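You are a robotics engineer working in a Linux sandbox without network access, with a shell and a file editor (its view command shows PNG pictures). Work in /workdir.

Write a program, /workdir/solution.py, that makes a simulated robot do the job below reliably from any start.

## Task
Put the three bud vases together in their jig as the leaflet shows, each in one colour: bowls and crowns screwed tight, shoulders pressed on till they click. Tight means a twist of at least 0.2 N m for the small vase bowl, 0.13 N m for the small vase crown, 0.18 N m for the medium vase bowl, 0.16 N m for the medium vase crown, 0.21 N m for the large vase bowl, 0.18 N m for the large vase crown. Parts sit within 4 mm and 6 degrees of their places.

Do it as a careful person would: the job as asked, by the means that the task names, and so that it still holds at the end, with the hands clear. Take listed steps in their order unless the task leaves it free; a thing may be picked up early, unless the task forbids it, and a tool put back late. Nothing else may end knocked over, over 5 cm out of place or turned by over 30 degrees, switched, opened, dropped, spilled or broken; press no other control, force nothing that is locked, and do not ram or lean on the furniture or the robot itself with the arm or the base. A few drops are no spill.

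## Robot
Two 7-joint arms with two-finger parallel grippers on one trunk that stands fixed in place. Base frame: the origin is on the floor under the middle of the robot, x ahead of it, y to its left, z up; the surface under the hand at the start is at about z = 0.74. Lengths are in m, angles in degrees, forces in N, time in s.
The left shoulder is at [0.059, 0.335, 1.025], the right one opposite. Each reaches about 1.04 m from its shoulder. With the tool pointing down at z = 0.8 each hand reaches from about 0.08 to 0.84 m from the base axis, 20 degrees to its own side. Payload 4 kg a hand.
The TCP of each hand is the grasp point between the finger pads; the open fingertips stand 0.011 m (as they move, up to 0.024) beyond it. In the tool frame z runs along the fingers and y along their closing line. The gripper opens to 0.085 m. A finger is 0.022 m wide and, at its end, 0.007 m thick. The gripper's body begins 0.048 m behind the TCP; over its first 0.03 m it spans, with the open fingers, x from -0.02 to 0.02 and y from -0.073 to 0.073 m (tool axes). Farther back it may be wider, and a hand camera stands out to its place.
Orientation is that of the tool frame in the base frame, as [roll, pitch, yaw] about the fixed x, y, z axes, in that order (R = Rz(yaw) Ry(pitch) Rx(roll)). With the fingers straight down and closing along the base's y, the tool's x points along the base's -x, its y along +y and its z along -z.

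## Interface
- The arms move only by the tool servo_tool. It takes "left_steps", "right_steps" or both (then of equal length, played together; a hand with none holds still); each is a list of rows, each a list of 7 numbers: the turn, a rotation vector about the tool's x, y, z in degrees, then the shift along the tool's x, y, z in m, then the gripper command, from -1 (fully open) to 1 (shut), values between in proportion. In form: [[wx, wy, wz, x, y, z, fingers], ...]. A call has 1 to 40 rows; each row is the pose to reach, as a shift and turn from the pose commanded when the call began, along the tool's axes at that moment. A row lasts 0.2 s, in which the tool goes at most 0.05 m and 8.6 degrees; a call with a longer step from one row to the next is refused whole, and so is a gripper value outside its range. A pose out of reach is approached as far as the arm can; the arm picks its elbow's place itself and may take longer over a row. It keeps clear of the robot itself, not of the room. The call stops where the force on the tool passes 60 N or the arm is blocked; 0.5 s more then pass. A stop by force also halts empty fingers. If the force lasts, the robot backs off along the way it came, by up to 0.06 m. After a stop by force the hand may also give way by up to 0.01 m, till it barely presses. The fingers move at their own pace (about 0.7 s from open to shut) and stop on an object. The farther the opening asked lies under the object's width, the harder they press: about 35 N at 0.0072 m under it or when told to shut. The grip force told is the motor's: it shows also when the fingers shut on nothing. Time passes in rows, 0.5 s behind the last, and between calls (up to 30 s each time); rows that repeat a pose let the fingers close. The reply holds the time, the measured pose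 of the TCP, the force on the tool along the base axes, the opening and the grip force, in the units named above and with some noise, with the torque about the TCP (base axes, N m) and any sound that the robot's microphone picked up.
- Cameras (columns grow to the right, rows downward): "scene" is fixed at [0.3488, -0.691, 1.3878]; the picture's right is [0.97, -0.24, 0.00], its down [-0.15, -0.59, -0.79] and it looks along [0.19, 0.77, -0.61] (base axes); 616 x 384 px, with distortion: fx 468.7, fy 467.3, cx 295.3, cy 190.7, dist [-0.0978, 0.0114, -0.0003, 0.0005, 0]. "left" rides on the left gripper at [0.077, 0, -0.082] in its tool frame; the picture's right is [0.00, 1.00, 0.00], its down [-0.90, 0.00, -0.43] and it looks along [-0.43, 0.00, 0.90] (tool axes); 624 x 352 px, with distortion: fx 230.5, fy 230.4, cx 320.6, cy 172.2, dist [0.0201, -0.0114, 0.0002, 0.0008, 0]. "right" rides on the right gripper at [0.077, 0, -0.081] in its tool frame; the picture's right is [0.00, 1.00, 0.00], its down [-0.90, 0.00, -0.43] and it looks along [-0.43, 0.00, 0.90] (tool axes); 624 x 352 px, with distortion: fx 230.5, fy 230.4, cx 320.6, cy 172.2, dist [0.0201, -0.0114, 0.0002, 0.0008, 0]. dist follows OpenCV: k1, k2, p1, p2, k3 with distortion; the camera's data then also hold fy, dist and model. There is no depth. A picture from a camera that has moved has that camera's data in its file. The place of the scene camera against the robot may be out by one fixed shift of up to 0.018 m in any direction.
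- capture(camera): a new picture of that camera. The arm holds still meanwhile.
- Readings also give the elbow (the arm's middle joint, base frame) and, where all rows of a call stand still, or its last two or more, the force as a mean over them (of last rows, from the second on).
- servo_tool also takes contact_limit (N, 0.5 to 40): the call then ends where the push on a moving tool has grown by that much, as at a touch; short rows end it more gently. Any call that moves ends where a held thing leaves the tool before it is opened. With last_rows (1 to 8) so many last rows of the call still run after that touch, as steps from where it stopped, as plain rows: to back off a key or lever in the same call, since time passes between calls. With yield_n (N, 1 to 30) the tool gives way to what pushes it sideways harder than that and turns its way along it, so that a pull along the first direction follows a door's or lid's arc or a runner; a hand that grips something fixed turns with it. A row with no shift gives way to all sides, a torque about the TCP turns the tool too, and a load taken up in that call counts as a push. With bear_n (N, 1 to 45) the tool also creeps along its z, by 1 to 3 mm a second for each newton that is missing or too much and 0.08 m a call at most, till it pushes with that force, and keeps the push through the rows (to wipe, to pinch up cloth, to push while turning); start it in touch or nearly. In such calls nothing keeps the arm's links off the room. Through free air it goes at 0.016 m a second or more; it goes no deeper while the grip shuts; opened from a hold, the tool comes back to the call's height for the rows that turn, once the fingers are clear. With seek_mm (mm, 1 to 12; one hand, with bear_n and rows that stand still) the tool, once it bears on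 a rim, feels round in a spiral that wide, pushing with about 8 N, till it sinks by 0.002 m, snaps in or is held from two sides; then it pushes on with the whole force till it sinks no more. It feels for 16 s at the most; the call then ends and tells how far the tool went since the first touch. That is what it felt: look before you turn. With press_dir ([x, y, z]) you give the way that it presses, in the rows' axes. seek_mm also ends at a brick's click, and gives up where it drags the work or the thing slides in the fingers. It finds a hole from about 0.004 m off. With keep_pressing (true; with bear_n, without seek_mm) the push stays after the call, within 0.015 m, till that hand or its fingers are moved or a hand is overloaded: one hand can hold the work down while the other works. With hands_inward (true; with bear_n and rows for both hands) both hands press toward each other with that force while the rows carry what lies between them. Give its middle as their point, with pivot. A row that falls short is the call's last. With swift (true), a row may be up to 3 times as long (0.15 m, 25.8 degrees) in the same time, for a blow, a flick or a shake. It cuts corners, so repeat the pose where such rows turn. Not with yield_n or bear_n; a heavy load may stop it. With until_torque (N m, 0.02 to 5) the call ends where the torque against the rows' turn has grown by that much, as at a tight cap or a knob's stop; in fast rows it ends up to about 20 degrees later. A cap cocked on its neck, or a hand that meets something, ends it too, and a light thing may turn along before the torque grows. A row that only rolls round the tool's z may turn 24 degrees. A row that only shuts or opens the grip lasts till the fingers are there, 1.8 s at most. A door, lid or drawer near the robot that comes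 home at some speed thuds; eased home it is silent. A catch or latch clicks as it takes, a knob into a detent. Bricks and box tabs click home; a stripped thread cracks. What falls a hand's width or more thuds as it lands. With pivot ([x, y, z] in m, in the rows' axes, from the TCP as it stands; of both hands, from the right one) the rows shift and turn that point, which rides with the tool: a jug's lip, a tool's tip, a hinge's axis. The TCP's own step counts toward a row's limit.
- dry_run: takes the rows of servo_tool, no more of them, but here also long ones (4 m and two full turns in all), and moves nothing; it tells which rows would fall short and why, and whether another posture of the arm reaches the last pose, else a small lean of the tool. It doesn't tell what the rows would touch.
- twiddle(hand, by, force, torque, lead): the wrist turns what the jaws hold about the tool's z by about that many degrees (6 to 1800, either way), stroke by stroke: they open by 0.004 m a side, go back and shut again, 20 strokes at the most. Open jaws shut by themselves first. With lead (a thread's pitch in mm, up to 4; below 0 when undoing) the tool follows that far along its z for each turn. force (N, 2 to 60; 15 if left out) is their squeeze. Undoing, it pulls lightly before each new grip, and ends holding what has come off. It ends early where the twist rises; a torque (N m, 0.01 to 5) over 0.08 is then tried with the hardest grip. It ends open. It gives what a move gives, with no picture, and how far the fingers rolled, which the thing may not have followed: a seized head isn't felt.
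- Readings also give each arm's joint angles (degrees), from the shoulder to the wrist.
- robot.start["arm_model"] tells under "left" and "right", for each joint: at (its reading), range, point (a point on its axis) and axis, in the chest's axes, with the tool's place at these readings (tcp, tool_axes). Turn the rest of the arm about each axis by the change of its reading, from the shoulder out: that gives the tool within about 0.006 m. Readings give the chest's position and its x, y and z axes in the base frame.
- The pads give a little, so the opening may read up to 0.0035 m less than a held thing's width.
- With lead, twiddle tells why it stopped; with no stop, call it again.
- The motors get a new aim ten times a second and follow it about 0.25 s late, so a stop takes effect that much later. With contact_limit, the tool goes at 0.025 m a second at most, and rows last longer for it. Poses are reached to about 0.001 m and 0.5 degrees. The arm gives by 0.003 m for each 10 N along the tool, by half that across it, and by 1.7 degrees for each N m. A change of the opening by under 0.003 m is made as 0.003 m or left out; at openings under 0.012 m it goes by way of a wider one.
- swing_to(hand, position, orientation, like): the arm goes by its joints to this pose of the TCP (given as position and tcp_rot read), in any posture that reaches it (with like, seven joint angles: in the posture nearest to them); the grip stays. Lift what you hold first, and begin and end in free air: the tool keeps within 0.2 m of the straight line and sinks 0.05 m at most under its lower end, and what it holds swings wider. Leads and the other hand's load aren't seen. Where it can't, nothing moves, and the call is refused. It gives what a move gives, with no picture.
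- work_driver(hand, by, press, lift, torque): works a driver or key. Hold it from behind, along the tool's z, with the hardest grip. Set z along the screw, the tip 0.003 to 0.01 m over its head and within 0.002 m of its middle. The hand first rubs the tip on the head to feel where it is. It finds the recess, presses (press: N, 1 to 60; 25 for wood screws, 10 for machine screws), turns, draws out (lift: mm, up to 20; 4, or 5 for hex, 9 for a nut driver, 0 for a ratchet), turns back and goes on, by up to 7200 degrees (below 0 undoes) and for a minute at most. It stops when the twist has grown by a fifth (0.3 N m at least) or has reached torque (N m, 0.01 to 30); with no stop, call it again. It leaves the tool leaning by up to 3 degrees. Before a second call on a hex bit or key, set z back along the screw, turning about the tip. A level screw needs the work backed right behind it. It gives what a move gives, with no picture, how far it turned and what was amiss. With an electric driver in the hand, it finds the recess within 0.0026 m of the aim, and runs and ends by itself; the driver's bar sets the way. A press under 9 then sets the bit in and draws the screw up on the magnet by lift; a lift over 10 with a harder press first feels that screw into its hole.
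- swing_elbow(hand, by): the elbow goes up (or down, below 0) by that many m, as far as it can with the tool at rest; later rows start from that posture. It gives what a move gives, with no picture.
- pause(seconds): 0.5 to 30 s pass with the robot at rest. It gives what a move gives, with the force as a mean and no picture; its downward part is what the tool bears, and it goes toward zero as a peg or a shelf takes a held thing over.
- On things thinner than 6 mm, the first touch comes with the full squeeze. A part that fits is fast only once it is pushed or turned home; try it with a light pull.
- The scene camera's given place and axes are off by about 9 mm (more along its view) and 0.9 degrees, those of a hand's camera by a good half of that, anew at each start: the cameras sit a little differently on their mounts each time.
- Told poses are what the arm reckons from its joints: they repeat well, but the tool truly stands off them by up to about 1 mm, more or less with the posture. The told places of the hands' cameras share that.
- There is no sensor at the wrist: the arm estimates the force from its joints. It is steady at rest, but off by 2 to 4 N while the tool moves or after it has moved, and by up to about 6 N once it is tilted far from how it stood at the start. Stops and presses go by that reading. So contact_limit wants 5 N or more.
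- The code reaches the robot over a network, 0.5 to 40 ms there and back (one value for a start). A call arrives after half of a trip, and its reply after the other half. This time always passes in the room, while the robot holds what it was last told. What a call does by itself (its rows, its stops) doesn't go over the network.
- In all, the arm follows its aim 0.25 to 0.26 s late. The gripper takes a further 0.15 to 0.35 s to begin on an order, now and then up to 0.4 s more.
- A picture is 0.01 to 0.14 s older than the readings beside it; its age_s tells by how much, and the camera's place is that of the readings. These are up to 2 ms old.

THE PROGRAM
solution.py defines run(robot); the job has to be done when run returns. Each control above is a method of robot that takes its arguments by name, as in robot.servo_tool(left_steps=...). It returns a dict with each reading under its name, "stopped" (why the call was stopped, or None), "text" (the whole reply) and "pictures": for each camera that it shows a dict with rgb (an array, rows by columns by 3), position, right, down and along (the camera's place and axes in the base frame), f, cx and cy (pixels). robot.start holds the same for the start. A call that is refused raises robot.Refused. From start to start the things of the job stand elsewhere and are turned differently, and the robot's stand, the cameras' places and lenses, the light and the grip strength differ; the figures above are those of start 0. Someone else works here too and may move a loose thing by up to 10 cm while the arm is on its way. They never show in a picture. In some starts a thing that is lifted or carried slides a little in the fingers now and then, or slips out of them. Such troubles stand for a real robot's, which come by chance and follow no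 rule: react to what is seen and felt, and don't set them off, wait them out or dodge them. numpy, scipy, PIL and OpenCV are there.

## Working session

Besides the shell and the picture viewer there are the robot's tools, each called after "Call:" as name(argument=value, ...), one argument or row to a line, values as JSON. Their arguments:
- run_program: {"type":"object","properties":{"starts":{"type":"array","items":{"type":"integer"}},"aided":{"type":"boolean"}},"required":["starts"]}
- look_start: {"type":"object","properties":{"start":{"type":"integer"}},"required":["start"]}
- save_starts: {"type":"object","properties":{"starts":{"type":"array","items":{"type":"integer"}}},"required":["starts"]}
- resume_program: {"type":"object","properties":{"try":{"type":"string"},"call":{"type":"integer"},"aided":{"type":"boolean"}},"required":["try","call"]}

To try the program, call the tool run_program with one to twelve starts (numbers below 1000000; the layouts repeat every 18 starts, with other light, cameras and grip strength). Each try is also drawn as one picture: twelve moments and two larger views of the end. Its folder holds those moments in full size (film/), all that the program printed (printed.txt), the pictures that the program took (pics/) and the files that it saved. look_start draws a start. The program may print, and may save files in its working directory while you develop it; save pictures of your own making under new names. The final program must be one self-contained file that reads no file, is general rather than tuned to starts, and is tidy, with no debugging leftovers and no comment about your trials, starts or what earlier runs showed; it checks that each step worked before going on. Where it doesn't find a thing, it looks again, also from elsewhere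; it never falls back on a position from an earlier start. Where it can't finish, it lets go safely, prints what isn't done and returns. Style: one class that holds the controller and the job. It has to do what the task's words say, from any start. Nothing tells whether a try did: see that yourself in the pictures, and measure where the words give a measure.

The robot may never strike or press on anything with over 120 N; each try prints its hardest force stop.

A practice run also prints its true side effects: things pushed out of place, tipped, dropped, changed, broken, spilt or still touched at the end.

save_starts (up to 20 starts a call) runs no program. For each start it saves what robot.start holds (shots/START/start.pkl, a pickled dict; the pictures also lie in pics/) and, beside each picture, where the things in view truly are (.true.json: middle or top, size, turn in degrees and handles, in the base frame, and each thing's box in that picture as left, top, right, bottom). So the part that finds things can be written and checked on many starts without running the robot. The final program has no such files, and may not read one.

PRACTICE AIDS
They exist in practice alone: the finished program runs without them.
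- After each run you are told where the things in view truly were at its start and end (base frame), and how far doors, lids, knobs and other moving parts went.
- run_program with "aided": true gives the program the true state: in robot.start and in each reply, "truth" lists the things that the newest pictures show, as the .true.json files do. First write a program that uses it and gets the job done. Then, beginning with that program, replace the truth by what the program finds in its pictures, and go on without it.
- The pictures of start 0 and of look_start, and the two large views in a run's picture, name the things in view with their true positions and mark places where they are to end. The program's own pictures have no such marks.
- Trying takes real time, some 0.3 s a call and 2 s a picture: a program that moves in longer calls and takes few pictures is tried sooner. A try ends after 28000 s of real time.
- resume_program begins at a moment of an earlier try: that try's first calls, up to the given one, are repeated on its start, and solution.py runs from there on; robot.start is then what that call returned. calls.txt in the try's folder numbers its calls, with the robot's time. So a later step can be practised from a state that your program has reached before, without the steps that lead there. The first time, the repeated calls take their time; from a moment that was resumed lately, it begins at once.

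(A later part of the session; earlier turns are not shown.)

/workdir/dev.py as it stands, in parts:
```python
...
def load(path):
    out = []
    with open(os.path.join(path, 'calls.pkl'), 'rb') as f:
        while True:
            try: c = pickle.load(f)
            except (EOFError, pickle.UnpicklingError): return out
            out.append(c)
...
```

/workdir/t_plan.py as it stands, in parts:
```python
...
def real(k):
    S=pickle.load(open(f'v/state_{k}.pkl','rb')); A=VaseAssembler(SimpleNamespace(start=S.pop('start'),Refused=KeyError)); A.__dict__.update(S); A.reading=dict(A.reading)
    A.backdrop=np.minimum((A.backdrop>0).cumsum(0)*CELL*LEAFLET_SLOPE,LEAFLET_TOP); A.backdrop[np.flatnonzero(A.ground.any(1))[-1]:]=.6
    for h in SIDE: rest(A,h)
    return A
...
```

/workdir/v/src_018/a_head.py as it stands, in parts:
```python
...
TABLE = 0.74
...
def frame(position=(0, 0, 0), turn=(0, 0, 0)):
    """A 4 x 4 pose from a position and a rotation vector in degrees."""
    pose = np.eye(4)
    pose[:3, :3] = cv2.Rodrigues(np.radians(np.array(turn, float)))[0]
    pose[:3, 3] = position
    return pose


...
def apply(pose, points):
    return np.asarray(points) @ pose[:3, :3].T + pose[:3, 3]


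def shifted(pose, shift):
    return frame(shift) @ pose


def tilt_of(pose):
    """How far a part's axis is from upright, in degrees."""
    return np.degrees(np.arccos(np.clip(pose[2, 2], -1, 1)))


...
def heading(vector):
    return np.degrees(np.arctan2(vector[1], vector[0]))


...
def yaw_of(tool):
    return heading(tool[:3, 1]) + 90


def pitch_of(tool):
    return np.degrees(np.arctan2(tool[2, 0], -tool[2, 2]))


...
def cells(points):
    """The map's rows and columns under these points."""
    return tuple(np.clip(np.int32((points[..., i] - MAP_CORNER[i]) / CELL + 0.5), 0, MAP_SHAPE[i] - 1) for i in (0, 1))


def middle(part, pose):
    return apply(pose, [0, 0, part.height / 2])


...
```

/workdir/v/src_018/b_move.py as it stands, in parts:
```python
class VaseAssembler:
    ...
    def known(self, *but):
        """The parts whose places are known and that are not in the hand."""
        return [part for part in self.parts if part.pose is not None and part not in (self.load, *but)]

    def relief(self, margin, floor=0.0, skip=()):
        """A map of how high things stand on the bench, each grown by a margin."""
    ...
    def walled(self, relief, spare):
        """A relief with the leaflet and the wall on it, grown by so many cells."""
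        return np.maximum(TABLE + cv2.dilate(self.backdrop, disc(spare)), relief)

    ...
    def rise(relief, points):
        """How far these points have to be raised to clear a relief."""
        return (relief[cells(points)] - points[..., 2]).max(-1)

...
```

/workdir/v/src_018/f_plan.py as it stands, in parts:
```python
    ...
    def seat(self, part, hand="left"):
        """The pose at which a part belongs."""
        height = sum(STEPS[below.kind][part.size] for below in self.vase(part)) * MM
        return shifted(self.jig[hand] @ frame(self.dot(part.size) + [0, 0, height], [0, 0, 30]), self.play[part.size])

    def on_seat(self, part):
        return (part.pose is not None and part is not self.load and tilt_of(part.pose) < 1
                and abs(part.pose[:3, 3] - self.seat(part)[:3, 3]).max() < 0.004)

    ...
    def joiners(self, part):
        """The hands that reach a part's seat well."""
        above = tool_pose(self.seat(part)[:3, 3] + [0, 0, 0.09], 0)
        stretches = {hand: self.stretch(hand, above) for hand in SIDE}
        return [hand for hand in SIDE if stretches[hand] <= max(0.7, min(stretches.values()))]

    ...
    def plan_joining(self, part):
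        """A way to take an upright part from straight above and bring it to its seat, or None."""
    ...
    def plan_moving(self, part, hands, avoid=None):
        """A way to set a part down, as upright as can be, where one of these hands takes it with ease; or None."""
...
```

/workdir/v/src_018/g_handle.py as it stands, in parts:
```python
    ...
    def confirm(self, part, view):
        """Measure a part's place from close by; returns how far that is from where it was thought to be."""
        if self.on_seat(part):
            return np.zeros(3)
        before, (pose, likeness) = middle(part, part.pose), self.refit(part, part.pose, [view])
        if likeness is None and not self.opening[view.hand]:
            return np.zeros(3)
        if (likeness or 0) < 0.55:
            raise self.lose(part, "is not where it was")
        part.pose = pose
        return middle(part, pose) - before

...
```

View /workdir/runs/018_start12/film.png

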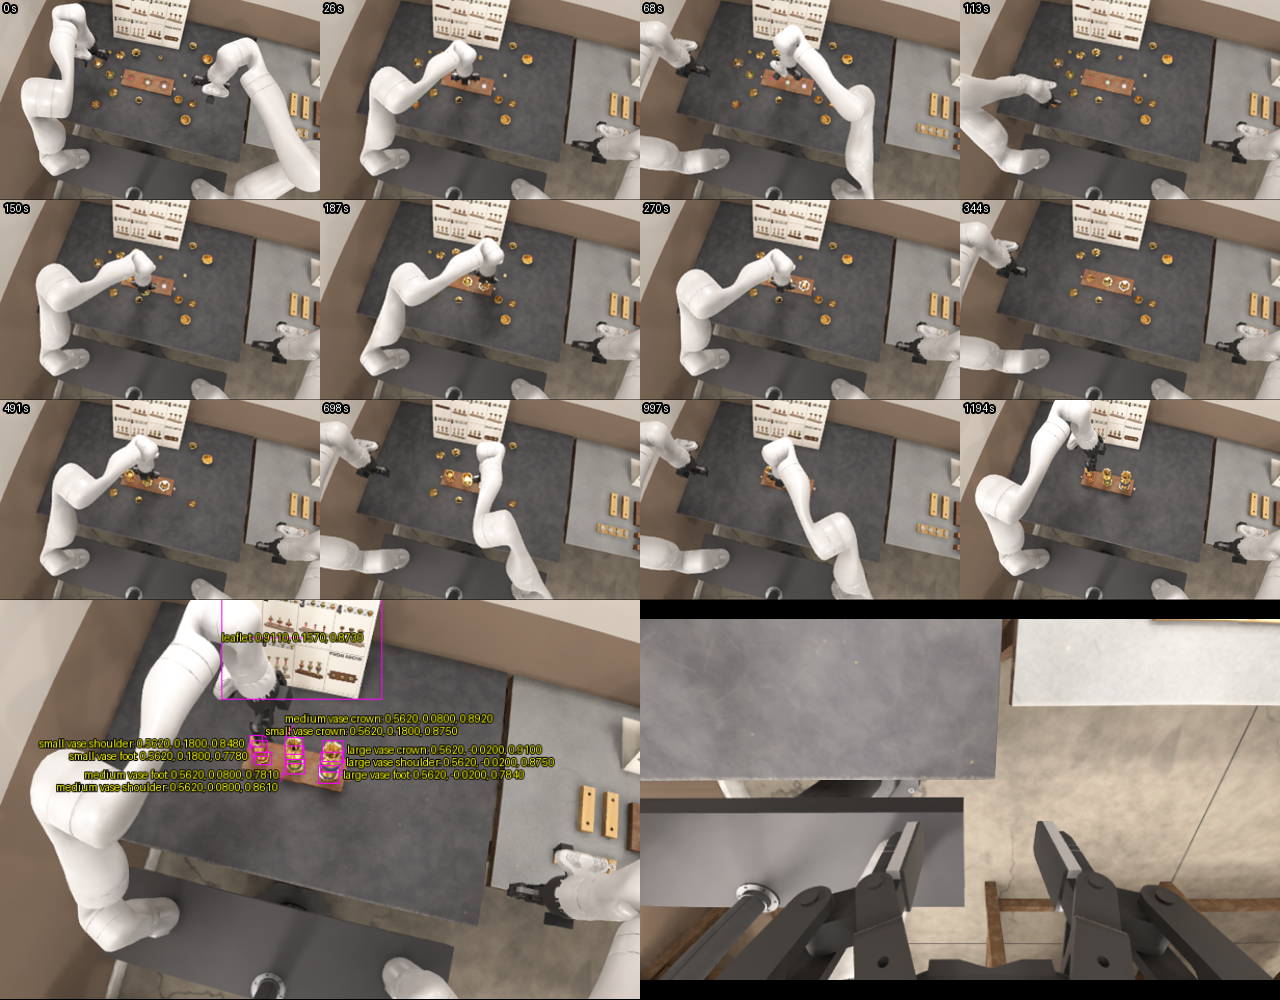

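```bash
cd /workdir && sed -i 's/if (likeness or 0) < 0.55:/if (likeness or 0) < 0.5:/' src/g_handle.py && python3 mkdev.py && python3 - <<'E'
import dev,numpy as np
C=dev.load('runs/018_start12')
for i,c in enumerate(C):
    if isinstance(c[2],dict) and 'left_elbow' in c[2] and c[2]['left_elbow'][1]>.672-.15: print(i,c[0],c[2]['time_s'],c[2]['left_elbow'],c[2]['left_position'],c[2]['left_joint angles'])
print([c[2]['left_elbow'] for c in C[:6]])
E
cat > t15.py <<'E'
"""offline: right tumbled parts at random places"""
from t_plan import *
SIDEREST={'foot':113,'stem':107,'bowl':58,'shoulder':122,'crown':68}
def lay(A,p,xy,tilt,lean):
    pose=frame([*xy,TABLE],[0,0,lean])@frame(turn=[0,tilt,0])@frame([0,0,-p.height/2]); return shifted(pose,[0,0,TABLE-min(apply(pose,p.skin)[:,2].min(),pose[2,3])])
def settle(A,p,pose):
    t=tilt_of(pose); lo={'foot':60,'stem':30,'bowl':20,'shoulder':50,'crown':28}[p.kind]; hi={'foot':170,'stem':150,'bowl':125,'shoulder':165,'crown':125}[p.kind]
    if p.kind=='stem' and t>hi: t=0
    t=0 if t<lo else 180 if t>hi else SIDEREST[p.kind]
    return lay(A,p,middle(p,pose)[:2],t,heading(pose[:3,2]))
rng=np.random.default_rng(int(sys.argv[1])); T0=time.time(); N=F=0
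while time.time()-T0<float(sys.argv[2]):
    k=rng.choice([0,1,3,5,12,13]); A=real(k); i=rng.integers(15); p=A.parts[i]
    for q in A.parts[:i]: q.pose=A.seat(q); q.joined=True
    j=A.jig['left'][:2,3]
    while True:
        u=rng.random(); xy=p.pose[:2,3]*u+A.seat(p)[:2,3]*(1-u)+rng.normal(0,.06,2); up=p.kind in('bowl','crown') and rng.random()<.4
        pose=lay(A,p,xy,180 if up else SIDEREST[p.kind],rng.uniform(0,360))
        if A.rise(A.walled(A.relief(0,skip=[p]),1),apply(pose,p.skin))<.001 and A.ground[cells(apply(pose,p.skin))].all(): break
    p.pose=pose; s='%d %-20s at %s tilt %3.0f lean %4.0f: '%(k,p.name,(xy-j).round(2),tilt_of(pose),heading(pose[:3,2])); t=time.time(); ok=False
    for n in range(7):
        if A.plan_joining(p): ok=True; break
        q,plan=p,A.plan_moving(p,A.joiners(p)); place=middle(p,p.pose)
        for o in sorted(A.known(p),key=lambda o:np.linalg.norm(middle(o,o.pose)-place)):
            if not plan and not A.on_seat(o) and np.linalg.norm(middle(o,o.pose)-place)<.14: q,plan=o,A.plan_moving(o,A.joiners(o),place)
        if not plan: s+='NOPLAN'; break
        q.tried.append(yaw_of(plan.tool)); e=plan.goal@plan.held; s+='%s%s%d>%d(%d) '%('' if q is p else '*',plan.hand[0],round(pitch_of(plan.tool)),plan.pitch,tilt_of(e)); q.pose=settle(A,q,e)
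    N+=1; F+=not ok; print(('ok   ' if ok else 'FAIL ')+s,'%.0fs'%(time.time()-t),flush=True)
print(F,'of',N)
E
(python3 t15.py 1 240 > v/t15a.txt &); python3 t15.py 2 240 > v/t15b.txt; sleep 15; cat v/t15a.txt v/t15b.txt | grep -v "^ok.*: [lr][-0-9]*>[-0-9]*([0-9]*)  [0-3]s" | cut -c1-190
```

```text
[[0.2669, 0.2321, 1.3782], [0.2598, 0.3711, 1.393], [0.2569, 0.324, 1.3959], [0.2579, 0.3251, 1.3958], [0.258, 0.324, 1.396], [0.2911, 0.244, 1.366]]
ok   3 medium vase bowl     at [ 0.06 -0.33] tilt 180 lean  152: r-20>60(100) r-20>38(0)  1s
ok   1 small vase crown     at [0.08 0.06] tilt  68 lean -166: l-15>-15(68) l30>-35(3)  0s
ok   12 medium vase stem     at [0.08 0.25] tilt 107 lean   48: *l0>0(0) l-30>60(17)  1s
FAIL 3 small vase bowl      at [-0.27 -0.39] tilt  58 lean  100: NOPLAN 30s
ok   12 small vase crown     at [-0.18  0.01] tilt 180 lean -128: l-30>60(90) r-5>60(3)  1s
ok   1 medium vase shoulder at [ 0.19 -0.  ] tilt 122 lean -130: r20>-35(66) r0>-35(87) l-35>60(26)  1s
ok   5 large vase bowl      at [ 0.1  -0.19] tilt 180 lean  -61: r-30>60(90) r-15>43(0)  1s
ok   1 small vase foot      at [0.13 0.12] tilt 113 lean    2: l-5>-35(83) l-35>60(18)  2s
ok   5 small vase stem      at [-0.12 -0.02] tilt 107 lean  137: *r0>0(0) r60>-35(12)  1s
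ok   5 small vase bowl      at [-0.13 -0.09] tilt 180 lean  113: l-20>60(100) r0>58(0)  1s
ok   12 medium vase stem     at [0.11 0.13] tilt 107 lean  -75: l-10>-35(81) l55>-35(16)  4s
ok   12 medium vase bowl     at [ 0.11 -0.09] tilt 180 lean   83: l-20>60(100) r-5>53(0)  1s
ok   12 medium vase stem     at [0.14 0.28] tilt 107 lean  -34: l35>60(81) l-25>60(21)  2s
ok   3 small vase foot      at [0.18 0.19] tilt 113 lean -142: l0>-35(78) l-35>60(18)  1s
ok   1 small vase crown     at [-0.11  0.05] tilt 180 lean -158: r55>-35(90) r10>-35(22)  3s
ok   0 small vase shoulder  at [-0.09  0.  ] tilt 122 lean   27: l0>-35(87) r-35>60(26)  0s
ok   13 large vase crown     at [0.03 0.27] tilt 180 lean  130: l55>-35(90) r-5>60(2)  0s
ok   5 medium vase foot     at [0.1  0.14] tilt 113 lean -119: l-25>-35(103) l0>-35(78) l-35>60(18)  5s
ok   3 medium vase foot     at [0.03 0.35] tilt 113 lean  178: l0>-35(78) l0>-35(78) l-25>60(28)  4s
FAIL 1 small vase shoulder  at [ 0.08 -0.05] tilt 122 lean -130: *r10>10(0) *r5>5(0) NOPLAN 1s
ok   5 large vase stem      at [-0.09 -0.1 ] tilt 107 lean  -67: r-15>-35(87) r60>-35(12)  0s
ok   3 medium vase bowl     at [ 0.14 -0.2 ] tilt 180 lean -139: r-20>60(100) r0>58(0)  1s
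ok   3 small vase foot      at [-0.03  0.2 ] tilt 113 lean -175: l0>-35(78) l0>-35(78) l0>-35(78) l0>-35(78) l-20>60(33)  17s
FAIL 3 small vase stem      at [0.07 0.13] tilt 107 lean   99: *l0>0(0) NOPLAN 1s
ok   0 large vase foot      at [0.16 0.12] tilt 113 lean  -27: l0>-35(78) l-35>60(18)  7s
ok   12 small vase foot      at [-0.08  0.11] tilt 113 lean  104: l15>-35(63) l60>-35(18)  0s
ok   5 medium vase shoulder at [0.11 0.05] tilt 122 lean  -71: l0>-35(87) l0>-35(87) l0>-35(87) l-35>60(27)  2s
ok   12 medium vase crown    at [ 0.29 -0.25] tilt 180 lean  164: r55>-35(90) l40>-28(0)  1s
ok   3 medium vase crown    at [ 0.15 -0.11] tilt 180 lean  -79: l55>-35(90) r30>-35(3)  1s
ok   13 large vase foot      at [0.13 0.28] tilt 113 lean    9: l0>-35(78) l-35>60(18)  1s
ok   12 large vase shoulder  at [ 0.11 -0.  ] tilt 122 lean  180: l5>-35(81) l0>-35(87) l0>-35(87) l-35>60(27)  1s
ok   13 large vase bowl      at [ 0.1  -0.22] tilt 180 lean -131: r-30>60(90) r0>58(0)  1s
ok   3 large vase stem      at [ 0.09 -0.05] tilt 107 lean -174: r0>-35(71) r-35>60(11)  0s
ok   3 medium vase stem     at [0.09 0.5 ] tilt 107 lean   65: l-5>-35(77) l-30>60(17)  1s
ok   0 medium vase bowl     at [ 0.28 -0.4 ] tilt 180 lean -151: r-20>60(100) r-5>53(0)  1s
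ok   5 large vase stem      at [-0.08 -0.05] tilt 107 lean   40: l0>-35(72) l60>-35(12)  0s
FAIL 13 large vase shoulder  at [ 0.08 -0.05] tilt 122 lean -130: NOPLAN 2s
ok   12 small vase bowl      at [-0.1  -0.18] tilt 180 lean   -2: r-20>60(100) l-20>38(0)  1s
ok   13 large vase crown     at [-0.08 -0.18] tilt 180 lean  -74: r55>-35(90) r-5>60(3)  6s
ok   5 medium vase stem     at [-0.2   0.22] tilt 107 lean  139: l0>-35(72) l0>-35(72) l0>-35(72) l0>-35(72) l-15>60(31) l-35>60(12)  23s
FAIL 12 medium vase shoulder at [-0.08  0.12] tilt 122 lean  -88: l-10>-35(97) l0>-35(87) l0>-35(87) l0>-35(87) l0>-35(87) l0>-35(87) l0>-35(87)  26s
ok   0 medium vase crown    at [-0.06 -0.3 ] tilt 180 lean  -25: l55>-35(90) r-5>60(3)  1s
ok   3 large vase shoulder  at [ 0.06 -0.19] tilt 122 lean  125: r0>-35(87) r0>-35(87) r0>-35(87) r-35>60(26)  0s
ok   5 medium vase bowl     at [ 0.14 -0.38] tilt 180 lean   39: r-20>60(100) l-5>53(0)  1s
ok   5 large vase shoulder  at [ 0.18 -0.18] tilt 122 lean   47: r25>60(87) r0>-35(87) r-35>60(27)  0s
ok   5 medium vase shoulder at [0.08 0.03] tilt 122 lean  -99: l0>-35(87) l0>-35(87) l0>-35(87) l-35>60(27)  1s
ok   5 large vase shoulder  at [ 0.02 -0.2 ] tilt 122 lean   54: r5>60(67) r0>-35(87) r0>-35(87) r-35>60(27)  0s
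ok   13 small vase foot      at [0.12 0.24] tilt 113 lean   78: l0>-35(78) l15>-35(63) r25>60(78) l-30>60(23)  1s
ok   12 medium vase crown    at [ 0.23 -0.17] tilt  68 lean   86: r30>30(68) r-5>60(3)  0s
FAIL 1 small vase stem      at [ 0.07 -0.02] tilt 107 lean   41: *l15>15(0) *r5>5(0) NOPLAN 1s
ok   5 medium vase foot     at [0.24 0.11] tilt 113 lean  -24: l25>60(78) l0>-35(78) r-35>60(18)  1s
ok   12 medium vase stem     at [0.1  0.25] tilt 107 lean    4: *l0>0(0) l-20>60(27)  1s
ok   1 small vase shoulder  at [0.09 0.06] tilt 122 lean  114: l0>-35(86) l-35>60(27)  2s
FAIL 5 large vase crown     at [ 0.08 -0.04] tilt  68 lean  173: NOPLAN 0s
ok   1 small vase shoulder  at [ 0.17 -0.31] tilt 122 lean   -4: r5>60(66) r0>-35(87) r0>-35(87) r0>-35(87) r60>-35(26)  0s
ok   13 medium vase crown    at [ 0.07 -0.16] tilt 180 lean -134: r-30>60(90) r-5>60(3)  1s
ok   13 large vase stem      at [0.13 0.05] tilt 107 lean -174: *r0>0(0) r5>-35(67) r-35>60(11)  1s
ok   12 large vase shoulder  at [0.11 0.14] tilt 122 lean   77: *l0>0(0) l-35>60(26)  2s
ok   12 large vase crown     at [ 0.09 -0.  ] tilt 180 lean   82: l-30>60(90) r-5>60(3)  1s
ok   0 large vase crown     at [0.19 0.17] tilt 180 lean  109: l55>-35(90) l30>-35(3)  0s
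FAIL 0 small vase stem      at [ 0.24 -0.01] tilt 107 lean  114: *r15>15(0) *l0>0(0) NOPLAN 0s
ok   13 medium vase bowl     at [ 0.13 -0.25] tilt 180 lean   43: r-20>60(100) r-10>48(0)  1s
ok   0 small vase shoulder  at [-0.13  0.05] tilt 122 lean  -52: r0>-35(87) r0>-35(87) l0>60(62) l-35>60(27)  1s
ok   5 small vase stem      at [ 0.09 -0.05] tilt 107 lean   47: l-5>-35(77) l0>-35(72) l60>-32(15)  0s
ok   0 small vase crown     at [-0.1   0.19] tilt 180 lean  175: l-30>60(90) r0>60(8)  4s
ok   13 large vase bowl      at [ 0.06 -0.38] tilt 180 lean  169: r-30>60(90) r-20>38(0)  0s
ok   13 large vase stem      at [0.14 0.06] tilt 107 lean   54: r-10>-35(82) r-35>60(11)  1s
ok   5 large vase foot      at [-0.18  0.17] tilt 113 lean  174: l0>-35(78) l0>-35(78) l0>-35(78) l0>-35(78) l0>-35(78) l0>60(53)  19s
ok   0 large vase shoulder  at [ 0.16 -0.09] tilt 122 lean  -25: l10>60(72) r0>60(61) r0>-35(87) r0>-35(87) r0>-35(87) r-35>60(27)  1s
8 of 135
FAIL 13 small vase stem      at [-0.07 -0.04] tilt 107 lean -144: NOPLAN 3s
ok   12 medium vase shoulder at [-0.1   0.12] tilt 122 lean -176: l20>-35(66) l0>-35(87) l0>-35(87) l-30>60(32)  2s
ok   12 medium vase foot     at [0.01 0.21] tilt 113 lean -174: l-10>-35(88) l-35>60(18)  1s
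ok   3 medium vase bowl     at [ 0.09 -0.2 ] tilt 180 lean   36: r-20>60(100) r0>58(0)  1s
ok   3 large vase stem      at [ 0.08 -0.11] tilt 107 lean -143: r0>-35(72) r-10>-35(82) r-10>-35(82) r-35>60(11)  1s
ok   12 large vase shoulder  at [0.1  0.07] tilt 122 lean  -13: l-5>60(56) l-35>60(26)  2s
ok   5 small vase stem      at [ 0.08 -0.16] tilt 107 lean  107: r35>60(82) r0>-35(72) r-15>-35(87) l-20>60(27)  2s
ok   3 small vase foot      at [0.03 0.26] tilt 113 lean  161: l0>-35(78) l0>-35(78) l-25>60(28)  5s
ok   1 medium vase stem     at [-0.09  0.07] tilt 107 lean  -33: r0>-35(72) l0>60(47) l0>-35(72) l-25>60(22)  3s
ok   13 large vase foot      at [0.1  0.21] tilt 113 lean -139: l0>-35(78) l-35>60(18)  1s
ok   5 small vase stem      at [ 0.09 -0.16] tilt 107 lean   31: r-5>60(42) r-25>60(21)  0s
ok   1 medium vase shoulder at [0.18 0.14] tilt 122 lean  -39: l15>60(77) l0>-35(87) l-35>60(27)  3s
ok   1 large vase crown     at [ 0.14 -0.07] tilt 180 lean  116: l55>-35(90) r0>60(8)  1s
ok   12 large vase bowl      at [ 0.15 -0.13] tilt 180 lean  109: r-30>60(90) r-5>53(0)  0s
ok   13 medium vase bowl     at [ 0.13 -0.09] tilt 180 lean    5: r-20>60(100) r-10>48(0)  1s
ok   12 medium vase bowl     at [-0.15 -0.21] tilt 180 lean   19: r-20>60(100) l-10>48(0)  1s
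ok   3 medium vase foot     at [ 0.08 -0.01] tilt 113 lean   94: *l0>0(0) r25>60(78) l-30>60(23)  1s
ok   12 small vase foot      at [-0.15  0.28] tilt 113 lean  147: l0>-35(78) l0>-35(78) l0>-35(78) l-30>60(23)  8s
ok   13 medium vase foot     at [-0.11  0.17] tilt 113 lean  -73: l15>60(68) r-30>60(23)  5s
ok   1 small vase crown     at [ 0.17 -0.05] tilt  68 lean  171: *r5>5(0) r25>-35(8)  0s
ok   5 large vase bowl      at [ 0.08 -0.23] tilt 180 lean  -68: r-30>60(90) r-10>48(0)  1s
ok   3 small vase stem      at [0.08 0.12] tilt 107 lean -117: l-25>-35(97) l-25>60(21)  3s
ok   0 medium vase crown    at [-0.14 -0.33] tilt 180 lean   74: l55>-35(90) r-5>60(3)  1s
FAIL 5 small vase shoulder  at [ 0.23 -0.16] tilt 122 lean   69: r35>60(97) r0>-35(87) r0>-35(87) r0>-35(87) l0>60(62) l0>-35(87) l0>-35(87)  3s
ok   12 medium vase crown    at [ 0.09 -0.08] tilt 180 lean  -24: r55>-35(90) r5>-35(28) r5>60(13)  1s
FAIL 12 small vase shoulder  at [ 0.08 -0.11] tilt 122 lean   90: NOPLAN 0s
ok   5 medium vase shoulder at [0.08 0.02] tilt 122 lean -139: l5>-35(81) l0>-35(86) l0>-35(87) l-35>60(27)  2s
ok   3 large vase stem      at [ 0.03 -0.2 ] tilt 107 lean   48: *r0>0(0) r0>-35(72) r0>-35(71) r-15>60(32) r-35>60(11)  1s
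ok   12 small vase stem      at [ 0.16 -0.28] tilt 107 lean  -93: r-5>-35(77) l-25>60(21)  0s
ok   1 small vase shoulder  at [0.1  0.04] tilt 122 lean -132: r10>-35(77) r0>-35(87) l0>60(62) l0>-35(87) l0>-35(87) r-35>60(26)  3s
ok   5 medium vase foot     at [0.13 0.18] tilt 113 lean  -17: l5>60(58)  4s
ok   3 medium vase crown    at [ 0.27 -0.24] tilt 180 lean -174: r55>-35(90) l35>-33(0)  1s
ok   12 small vase bowl      at [-0.1  -0.12] tilt 180 lean  -30: l-20>60(100) r0>58(0)  1s
ok   12 small vase shoulder  at [ 0.1  -0.11] tilt 122 lean  -32: r-5>60(56) r0>-35(87) l-35>60(26)  0s
FAIL 1 large vase shoulder  at [-0.06 -0.22] tilt 122 lean   78: r0>-35(87) r0>-35(87) r0>-35(86) r0>-35(86) r0>-35(86) r0>-35(86) l-30>60(32)  7s
ok   0 large vase shoulder  at [-0.1  -0.08] tilt 122 lean  -43: r0>-35(87) l-35>60(26)  0s
ok   1 large vase foot      at [-0.08  0.07] tilt 113 lean   71: l60>60(113) l0>-35(78) r60>-35(18)  1s
ok   3 medium vase foot     at [0.01 0.46] tilt 113 lean  170: l0>-35(78) l0>-35(78) l0>-35(78) l-25>60(28)  5s
ok   12 small vase shoulder  at [-0.02 -0.21] tilt 122 lean  129: l5>-35(81) l0>-35(87) r0>60(62) r60>-35(27)  1s
ok   12 large vase foot      at [0.04 0.24] tilt 113 lean  178: l0>-35(78) l0>-35(78) l0>-35(78) l-35>60(18)  2s
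ok   1 large vase bowl      at [-0.04 -0.2 ] tilt 180 lean  123: r-30>60(90) r-10>48(0)  1s
ok   1 small vase shoulder  at [-0.08 -0.14] tilt 122 lean  -71: l40>60(101) l0>-35(87) l0>-35(87) r0>60(61) r60>-35(26)  1s
ok   1 small vase shoulder  at [ 0.15 -0.22] tilt 122 lean -177: r0>-35(87) r0>-35(87) r0>-35(87) r0>-35(86) r-35>60(27)  1s
ok   12 large vase shoulder  at [0.12 0.25] tilt 122 lean  -92: l0>-35(87) l-35>60(27)  1s
ok   12 small vase crown     at [-0.08  0.11] tilt 180 lean  -67: r60>-35(85) r15>60(23)  3s
ok   13 medium vase crown    at [-0.09 -0.08] tilt  68 lean   67: r35>35(68) l30>-35(3)  1s
ok   12 small vase shoulder  at [ 0.08 -0.22] tilt 122 lean  -30: r0>-35(87) l60>-35(27)  1s
ok   3 small vase shoulder  at [ 0.1  -0.41] tilt 122 lean  -36: r0>-35(87) r60>-35(26)  0s
ok   1 large vase bowl      at [ 0.12 -0.16] tilt  58 lean  -18: *r5>5(0) r-5>53(0)  0s
ok   0 large vase shoulder  at [ 0.06 -0.27] tilt 122 lean   -3: r0>-35(87) l60>-35(27)  1s
FAIL 0 medium vase stem     at [-0.07  0.14] tilt 107 lean   43: *l0>0(0) *l0>0(0) NOPLAN 1s
ok   0 large vase shoulder  at [0.17 0.03] tilt 122 lean  -13: l0>60(62) r60>-35(26)  1s
ok   12 large vase crown     at [ 0.1 -0. ] tilt 180 lean  -88: l-30>60(90) r-5>60(3)  1s
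ok   12 large vase crown     at [ 0.11 -0.09] tilt 180 lean  -65: l-30>60(90) r-5>60(3)  1s
ok   0 small vase crown     at [-0.19  0.06] tilt 180 lean  -79: l-30>60(90) r-5>60(2)  1s
FAIL 12 medium vase foot     at [-0.09  0.27] tilt 113 lean  134: l0>-35(78) l0>-35(78) l0>-35(78) l0>-35(78) l0>-35(78) l0>-35(78) l0>60(53)  8s
ok   0 medium vase shoulder at [0.16 0.15] tilt 122 lean  141: l0>-35(87) l-35>60(27)  4s
ok   0 small vase stem      at [0.13 0.08] tilt 107 lean  -50: *l0>0(0) l-20>60(27)  1s
ok   1 small vase crown     at [0.08 0.06] tilt 180 lean -108: l55>-35(90) l10>-35(23)  1s
ok   1 small vase foot      at [0.09 0.02] tilt 113 lean   81: *l15>15(0) l-35>60(18)  2s
ok   1 large vase shoulder  at [ 0.1  -0.27] tilt 122 lean   -7: r0>60(62) r0>-35(87) r0>-35(87) r0>-35(87) r-35>60(26)  1s
ok   13 medium vase stem     at [ 0.1  -0.02] tilt 107 lean   43: *r0>0(0) r0>-35(72) r-35>60(11)  1s
ok   1 medium vase shoulder at [0.24 0.1 ] tilt 122 lean    5: l25>60(87) l0>-35(87) l-35>60(27)  3s
ok   1 medium vase shoulder at [0.09 0.02] tilt 122 lean  176: *r0>0(0) l0>-35(86) l0>-35(87) l-35>60(27)  2s
ok   13 large vase bowl      at [ 0.11 -0.26] tilt 180 lean  -21: r-30>60(90) r-5>53(0)  1s
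ok   13 medium vase stem     at [-0.08 -0.03] tilt 107 lean  -41: l20>60(67) l0>-35(72) r-25>60(21)  1s
ok   13 large vase shoulder  at [ 0.14 -0.17] tilt 122 lean   77: r0>-35(87) r0>-35(87) r0>-35(87) r-35>60(26)  0s
ok   1 large vase crown     at [ 0.03 -0.19] tilt 180 lean  -34: r55>-35(90) r10>-35(22)  1s
ok   0 large vase bowl      at [-0.09 -0.02] tilt  58 lean   84: r35>60(32) r-35>23(0)  2s
FAIL 1 medium vase stem     at [0.08 0.04] tilt 107 lean   82: *r10>10(0) *l25>25(0) NOPLAN 1s
ok   3 large vase stem      at [ 0.11 -0.  ] tilt 107 lean  101: *l0>0(0) l-35>60(12)  1s
ok   1 small vase shoulder  at [-0.01 -0.21] tilt 122 lean   19: r0>60(62) l60>-35(27)  1s
FAIL 12 medium vase foot     at [-0.05  0.23] tilt 113 lean   49: l0>-35(78) l0>-35(78) l0>-35(78) l0>-35(78) l0>-35(78) l0>-35(78) l0>60(53)  7s
ok   3 medium vase bowl     at [ 0.07 -0.22] tilt 180 lean  125: r-20>60(100) l20>-35(3)  1s
ok   0 medium vase crown    at [-0.01 -0.21] tilt  68 lean   91: l-5>-5(68) l20>-35(13)  0s
FAIL 3 small vase shoulder  at [ 0.13 -0.13] tilt 122 lean -154: r0>-35(86) r0>-35(87) r0>-35(86) r0>-35(87) r0>60(62) r0>-35(87) r0>-35(87)  1s
FAIL 5 large vase shoulder  at [ 0.07 -0.07] tilt 122 lean  120: *l20>20(0) NOPLAN 0s
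FAIL 12 medium vase foot     at [-0.03  0.2 ] tilt 113 lean   56: l-5>-35(83) l-5>-35(83) l-5>-35(83) l-5>-35(83) l-5>-35(83) l-5>-35(83) l5>60(58)  6s
ok   0 medium vase crown    at [ 0.1  -0.13] tilt 180 lean   17: r55>-35(90) l15>-35(17)  1s
ok   1 small vase bowl      at [-0.08 -0.15] tilt 180 lean   92: l-20>60(100) r0>58(0)  1s
ok   13 medium vase crown    at [-0.07 -0.16] tilt  68 lean   22: r-10>-10(68) r15>-35(18)  3s
FAIL 5 small vase shoulder  at [ 0.24 -0.14] tilt 122 lean   82: *r20>20(0) NOPLAN 0s
ok   0 large vase shoulder  at [ 0.21 -0.09] tilt 122 lean  -27: l20>60(81) r0>60(61) r0>-35(87) r0>-35(87) r0>-35(87) r-35>60(27)  1s
ok   1 medium vase stem     at [0.13 0.07] tilt 107 lean  159: l10>-35(62) l0>-35(71) l0>-35(72) l0>-35(72) l0>60(47) l-20>60(27)  2s
ok   3 medium vase bowl     at [ 0.02 -0.22] tilt 180 lean  115: r-20>60(100) r20>-35(3)  2s
ok   12 small vase bowl      at [-0.09 -0.12] tilt 180 lean   14: l-20>60(100) r0>58(0)  1s
ok   1 medium vase foot     at [0.16 0.18] tilt 113 lean  -45: l-5>-35(83) l-35>60(18)  0s
ok   0 large vase shoulder  at [ 0.09 -0.12] tilt 122 lean   21: r-10>60(51) r0>-35(87) r0>-35(87) r0>-35(87) r-35>60(27)  1s
ok   3 large vase shoulder  at [-0.05 -0.29] tilt 122 lean -117: r0>-35(87) l60>-35(27)  2s
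ok   0 large vase foot      at [0.13 0.24] tilt 113 lean  -38: l-10>-35(88) l-25>60(28)  1s
ok   12 medium vase foot     at [-0.11  0.27] tilt 113 lean  168: l5>-35(73) l0>-35(78) l0>-35(78) l0>-35(78) l0>-35(78) l0>60(53)  7s
ok   3 small vase shoulder  at [ 0.19 -0.31] tilt 122 lean  -38: r0>-35(87) r-35>60(26)  0s
ok   5 small vase stem      at [0.11 0.02] tilt 107 lean  -92: l0>-35(72) l0>-35(72) l0>-35(72) l0>60(46) l-25>60(21)  1s
ok   5 large vase shoulder  at [ 0.12 -0.07] tilt 122 lean   57: r15>60(77) r0>-35(87) r0>-35(87) r-35>60(27)  0s
FAIL 3 small vase shoulder  at [ 0.12 -0.11] tilt 122 lean  -37: r0>-35(87) r0>-35(87) r0>-35(86) r0>-35(87) r0>60(62) r0>-35(87) r0>-35(87)  1s
ok   1 medium vase crown    at [ 0.13 -0.06] tilt 180 lean  128: l55>-35(90) r-5>60(3)  0s
ok   1 medium vase bowl     at [ 0.11 -0.33] tilt 180 lean  -95: r-20>60(100) r-5>53(0)  1s
ok   5 large vase shoulder  at [-0.02 -0.2 ] tilt 122 lean  133: l10>-35(77) l0>-35(86) r-35>60(27)  0s
ok   5 small vase foot      at [-0.12  0.11] tilt 113 lean   -7: r35>60(88) l-35>60(18)  1s
ok   12 small vase crown     at [-0.17 -0.07] tilt 180 lean   76: l-30>60(90) r0>60(7)  1s
ok   1 large vase crown     at [ 0.15 -0.04] tilt 180 lean -133: l55>-35(90) r-5>60(2)  1s
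ok   3 small vase stem      at [0.14 0.04] tilt 107 lean -117: l-10>-35(82) l-20>60(26)  2s
ok   1 medium vase bowl     at [ 0.12 -0.24] tilt 180 lean   64: r-20>60(100) r-5>53(0)  1s
ok   1 medium vase shoulder at [-0.16 -0.09] tilt 122 lean   -7: l0>-35(87) r-35>60(26)  0s
FAIL 5 medium vase stem     at [-0.2   0.32] tilt 107 lean  158: l0>-35(72) l0>-35(72) l0>-35(71) l0>-35(72) l0>-35(72) l0>-35(72) l0>-35(72)  32s
14 of 210
```

```bash
cd /workdir; ls; wc -l src/*.py
```

```text
__pycache__
build.py
cal0.pkl
cal1.py
calls.py
dev.py
devlog.py
ed.py
fit_outline.py
gl.py
grab.py
lint.py
load13.py
mech.py
mkdev.py
pics
rp.py
runs
shots
side.py
sm.sh
solution.py
src
st.py
start0
stats.py
stats2.py
t1.py
t10.py
t11.py
t12.py
t13.py
t14.py
t15.py
t2.py
t3.py
t4.py
t5.py
t6.py
t7.py
t8.py
t9.py
t_cal.py
t_col.py
t_dots.py
t_fit.py
t_ik.py
t_jig.py
t_ortho.py
t_ov.py
t_plan.py
t_rec.py
t_seg.py
t_v.py
v
vase.py
vlib.py
xlib.py
  185 src/a_head.py
  257 src/b_move.py
  167 src/c_jig.py
  164 src/d_see.py
  204 src/e_find.py
  167 src/f_plan.py
   73 src/g_handle.py
  101 src/h_join.py
   69 src/i_job.py
 1387 total
```

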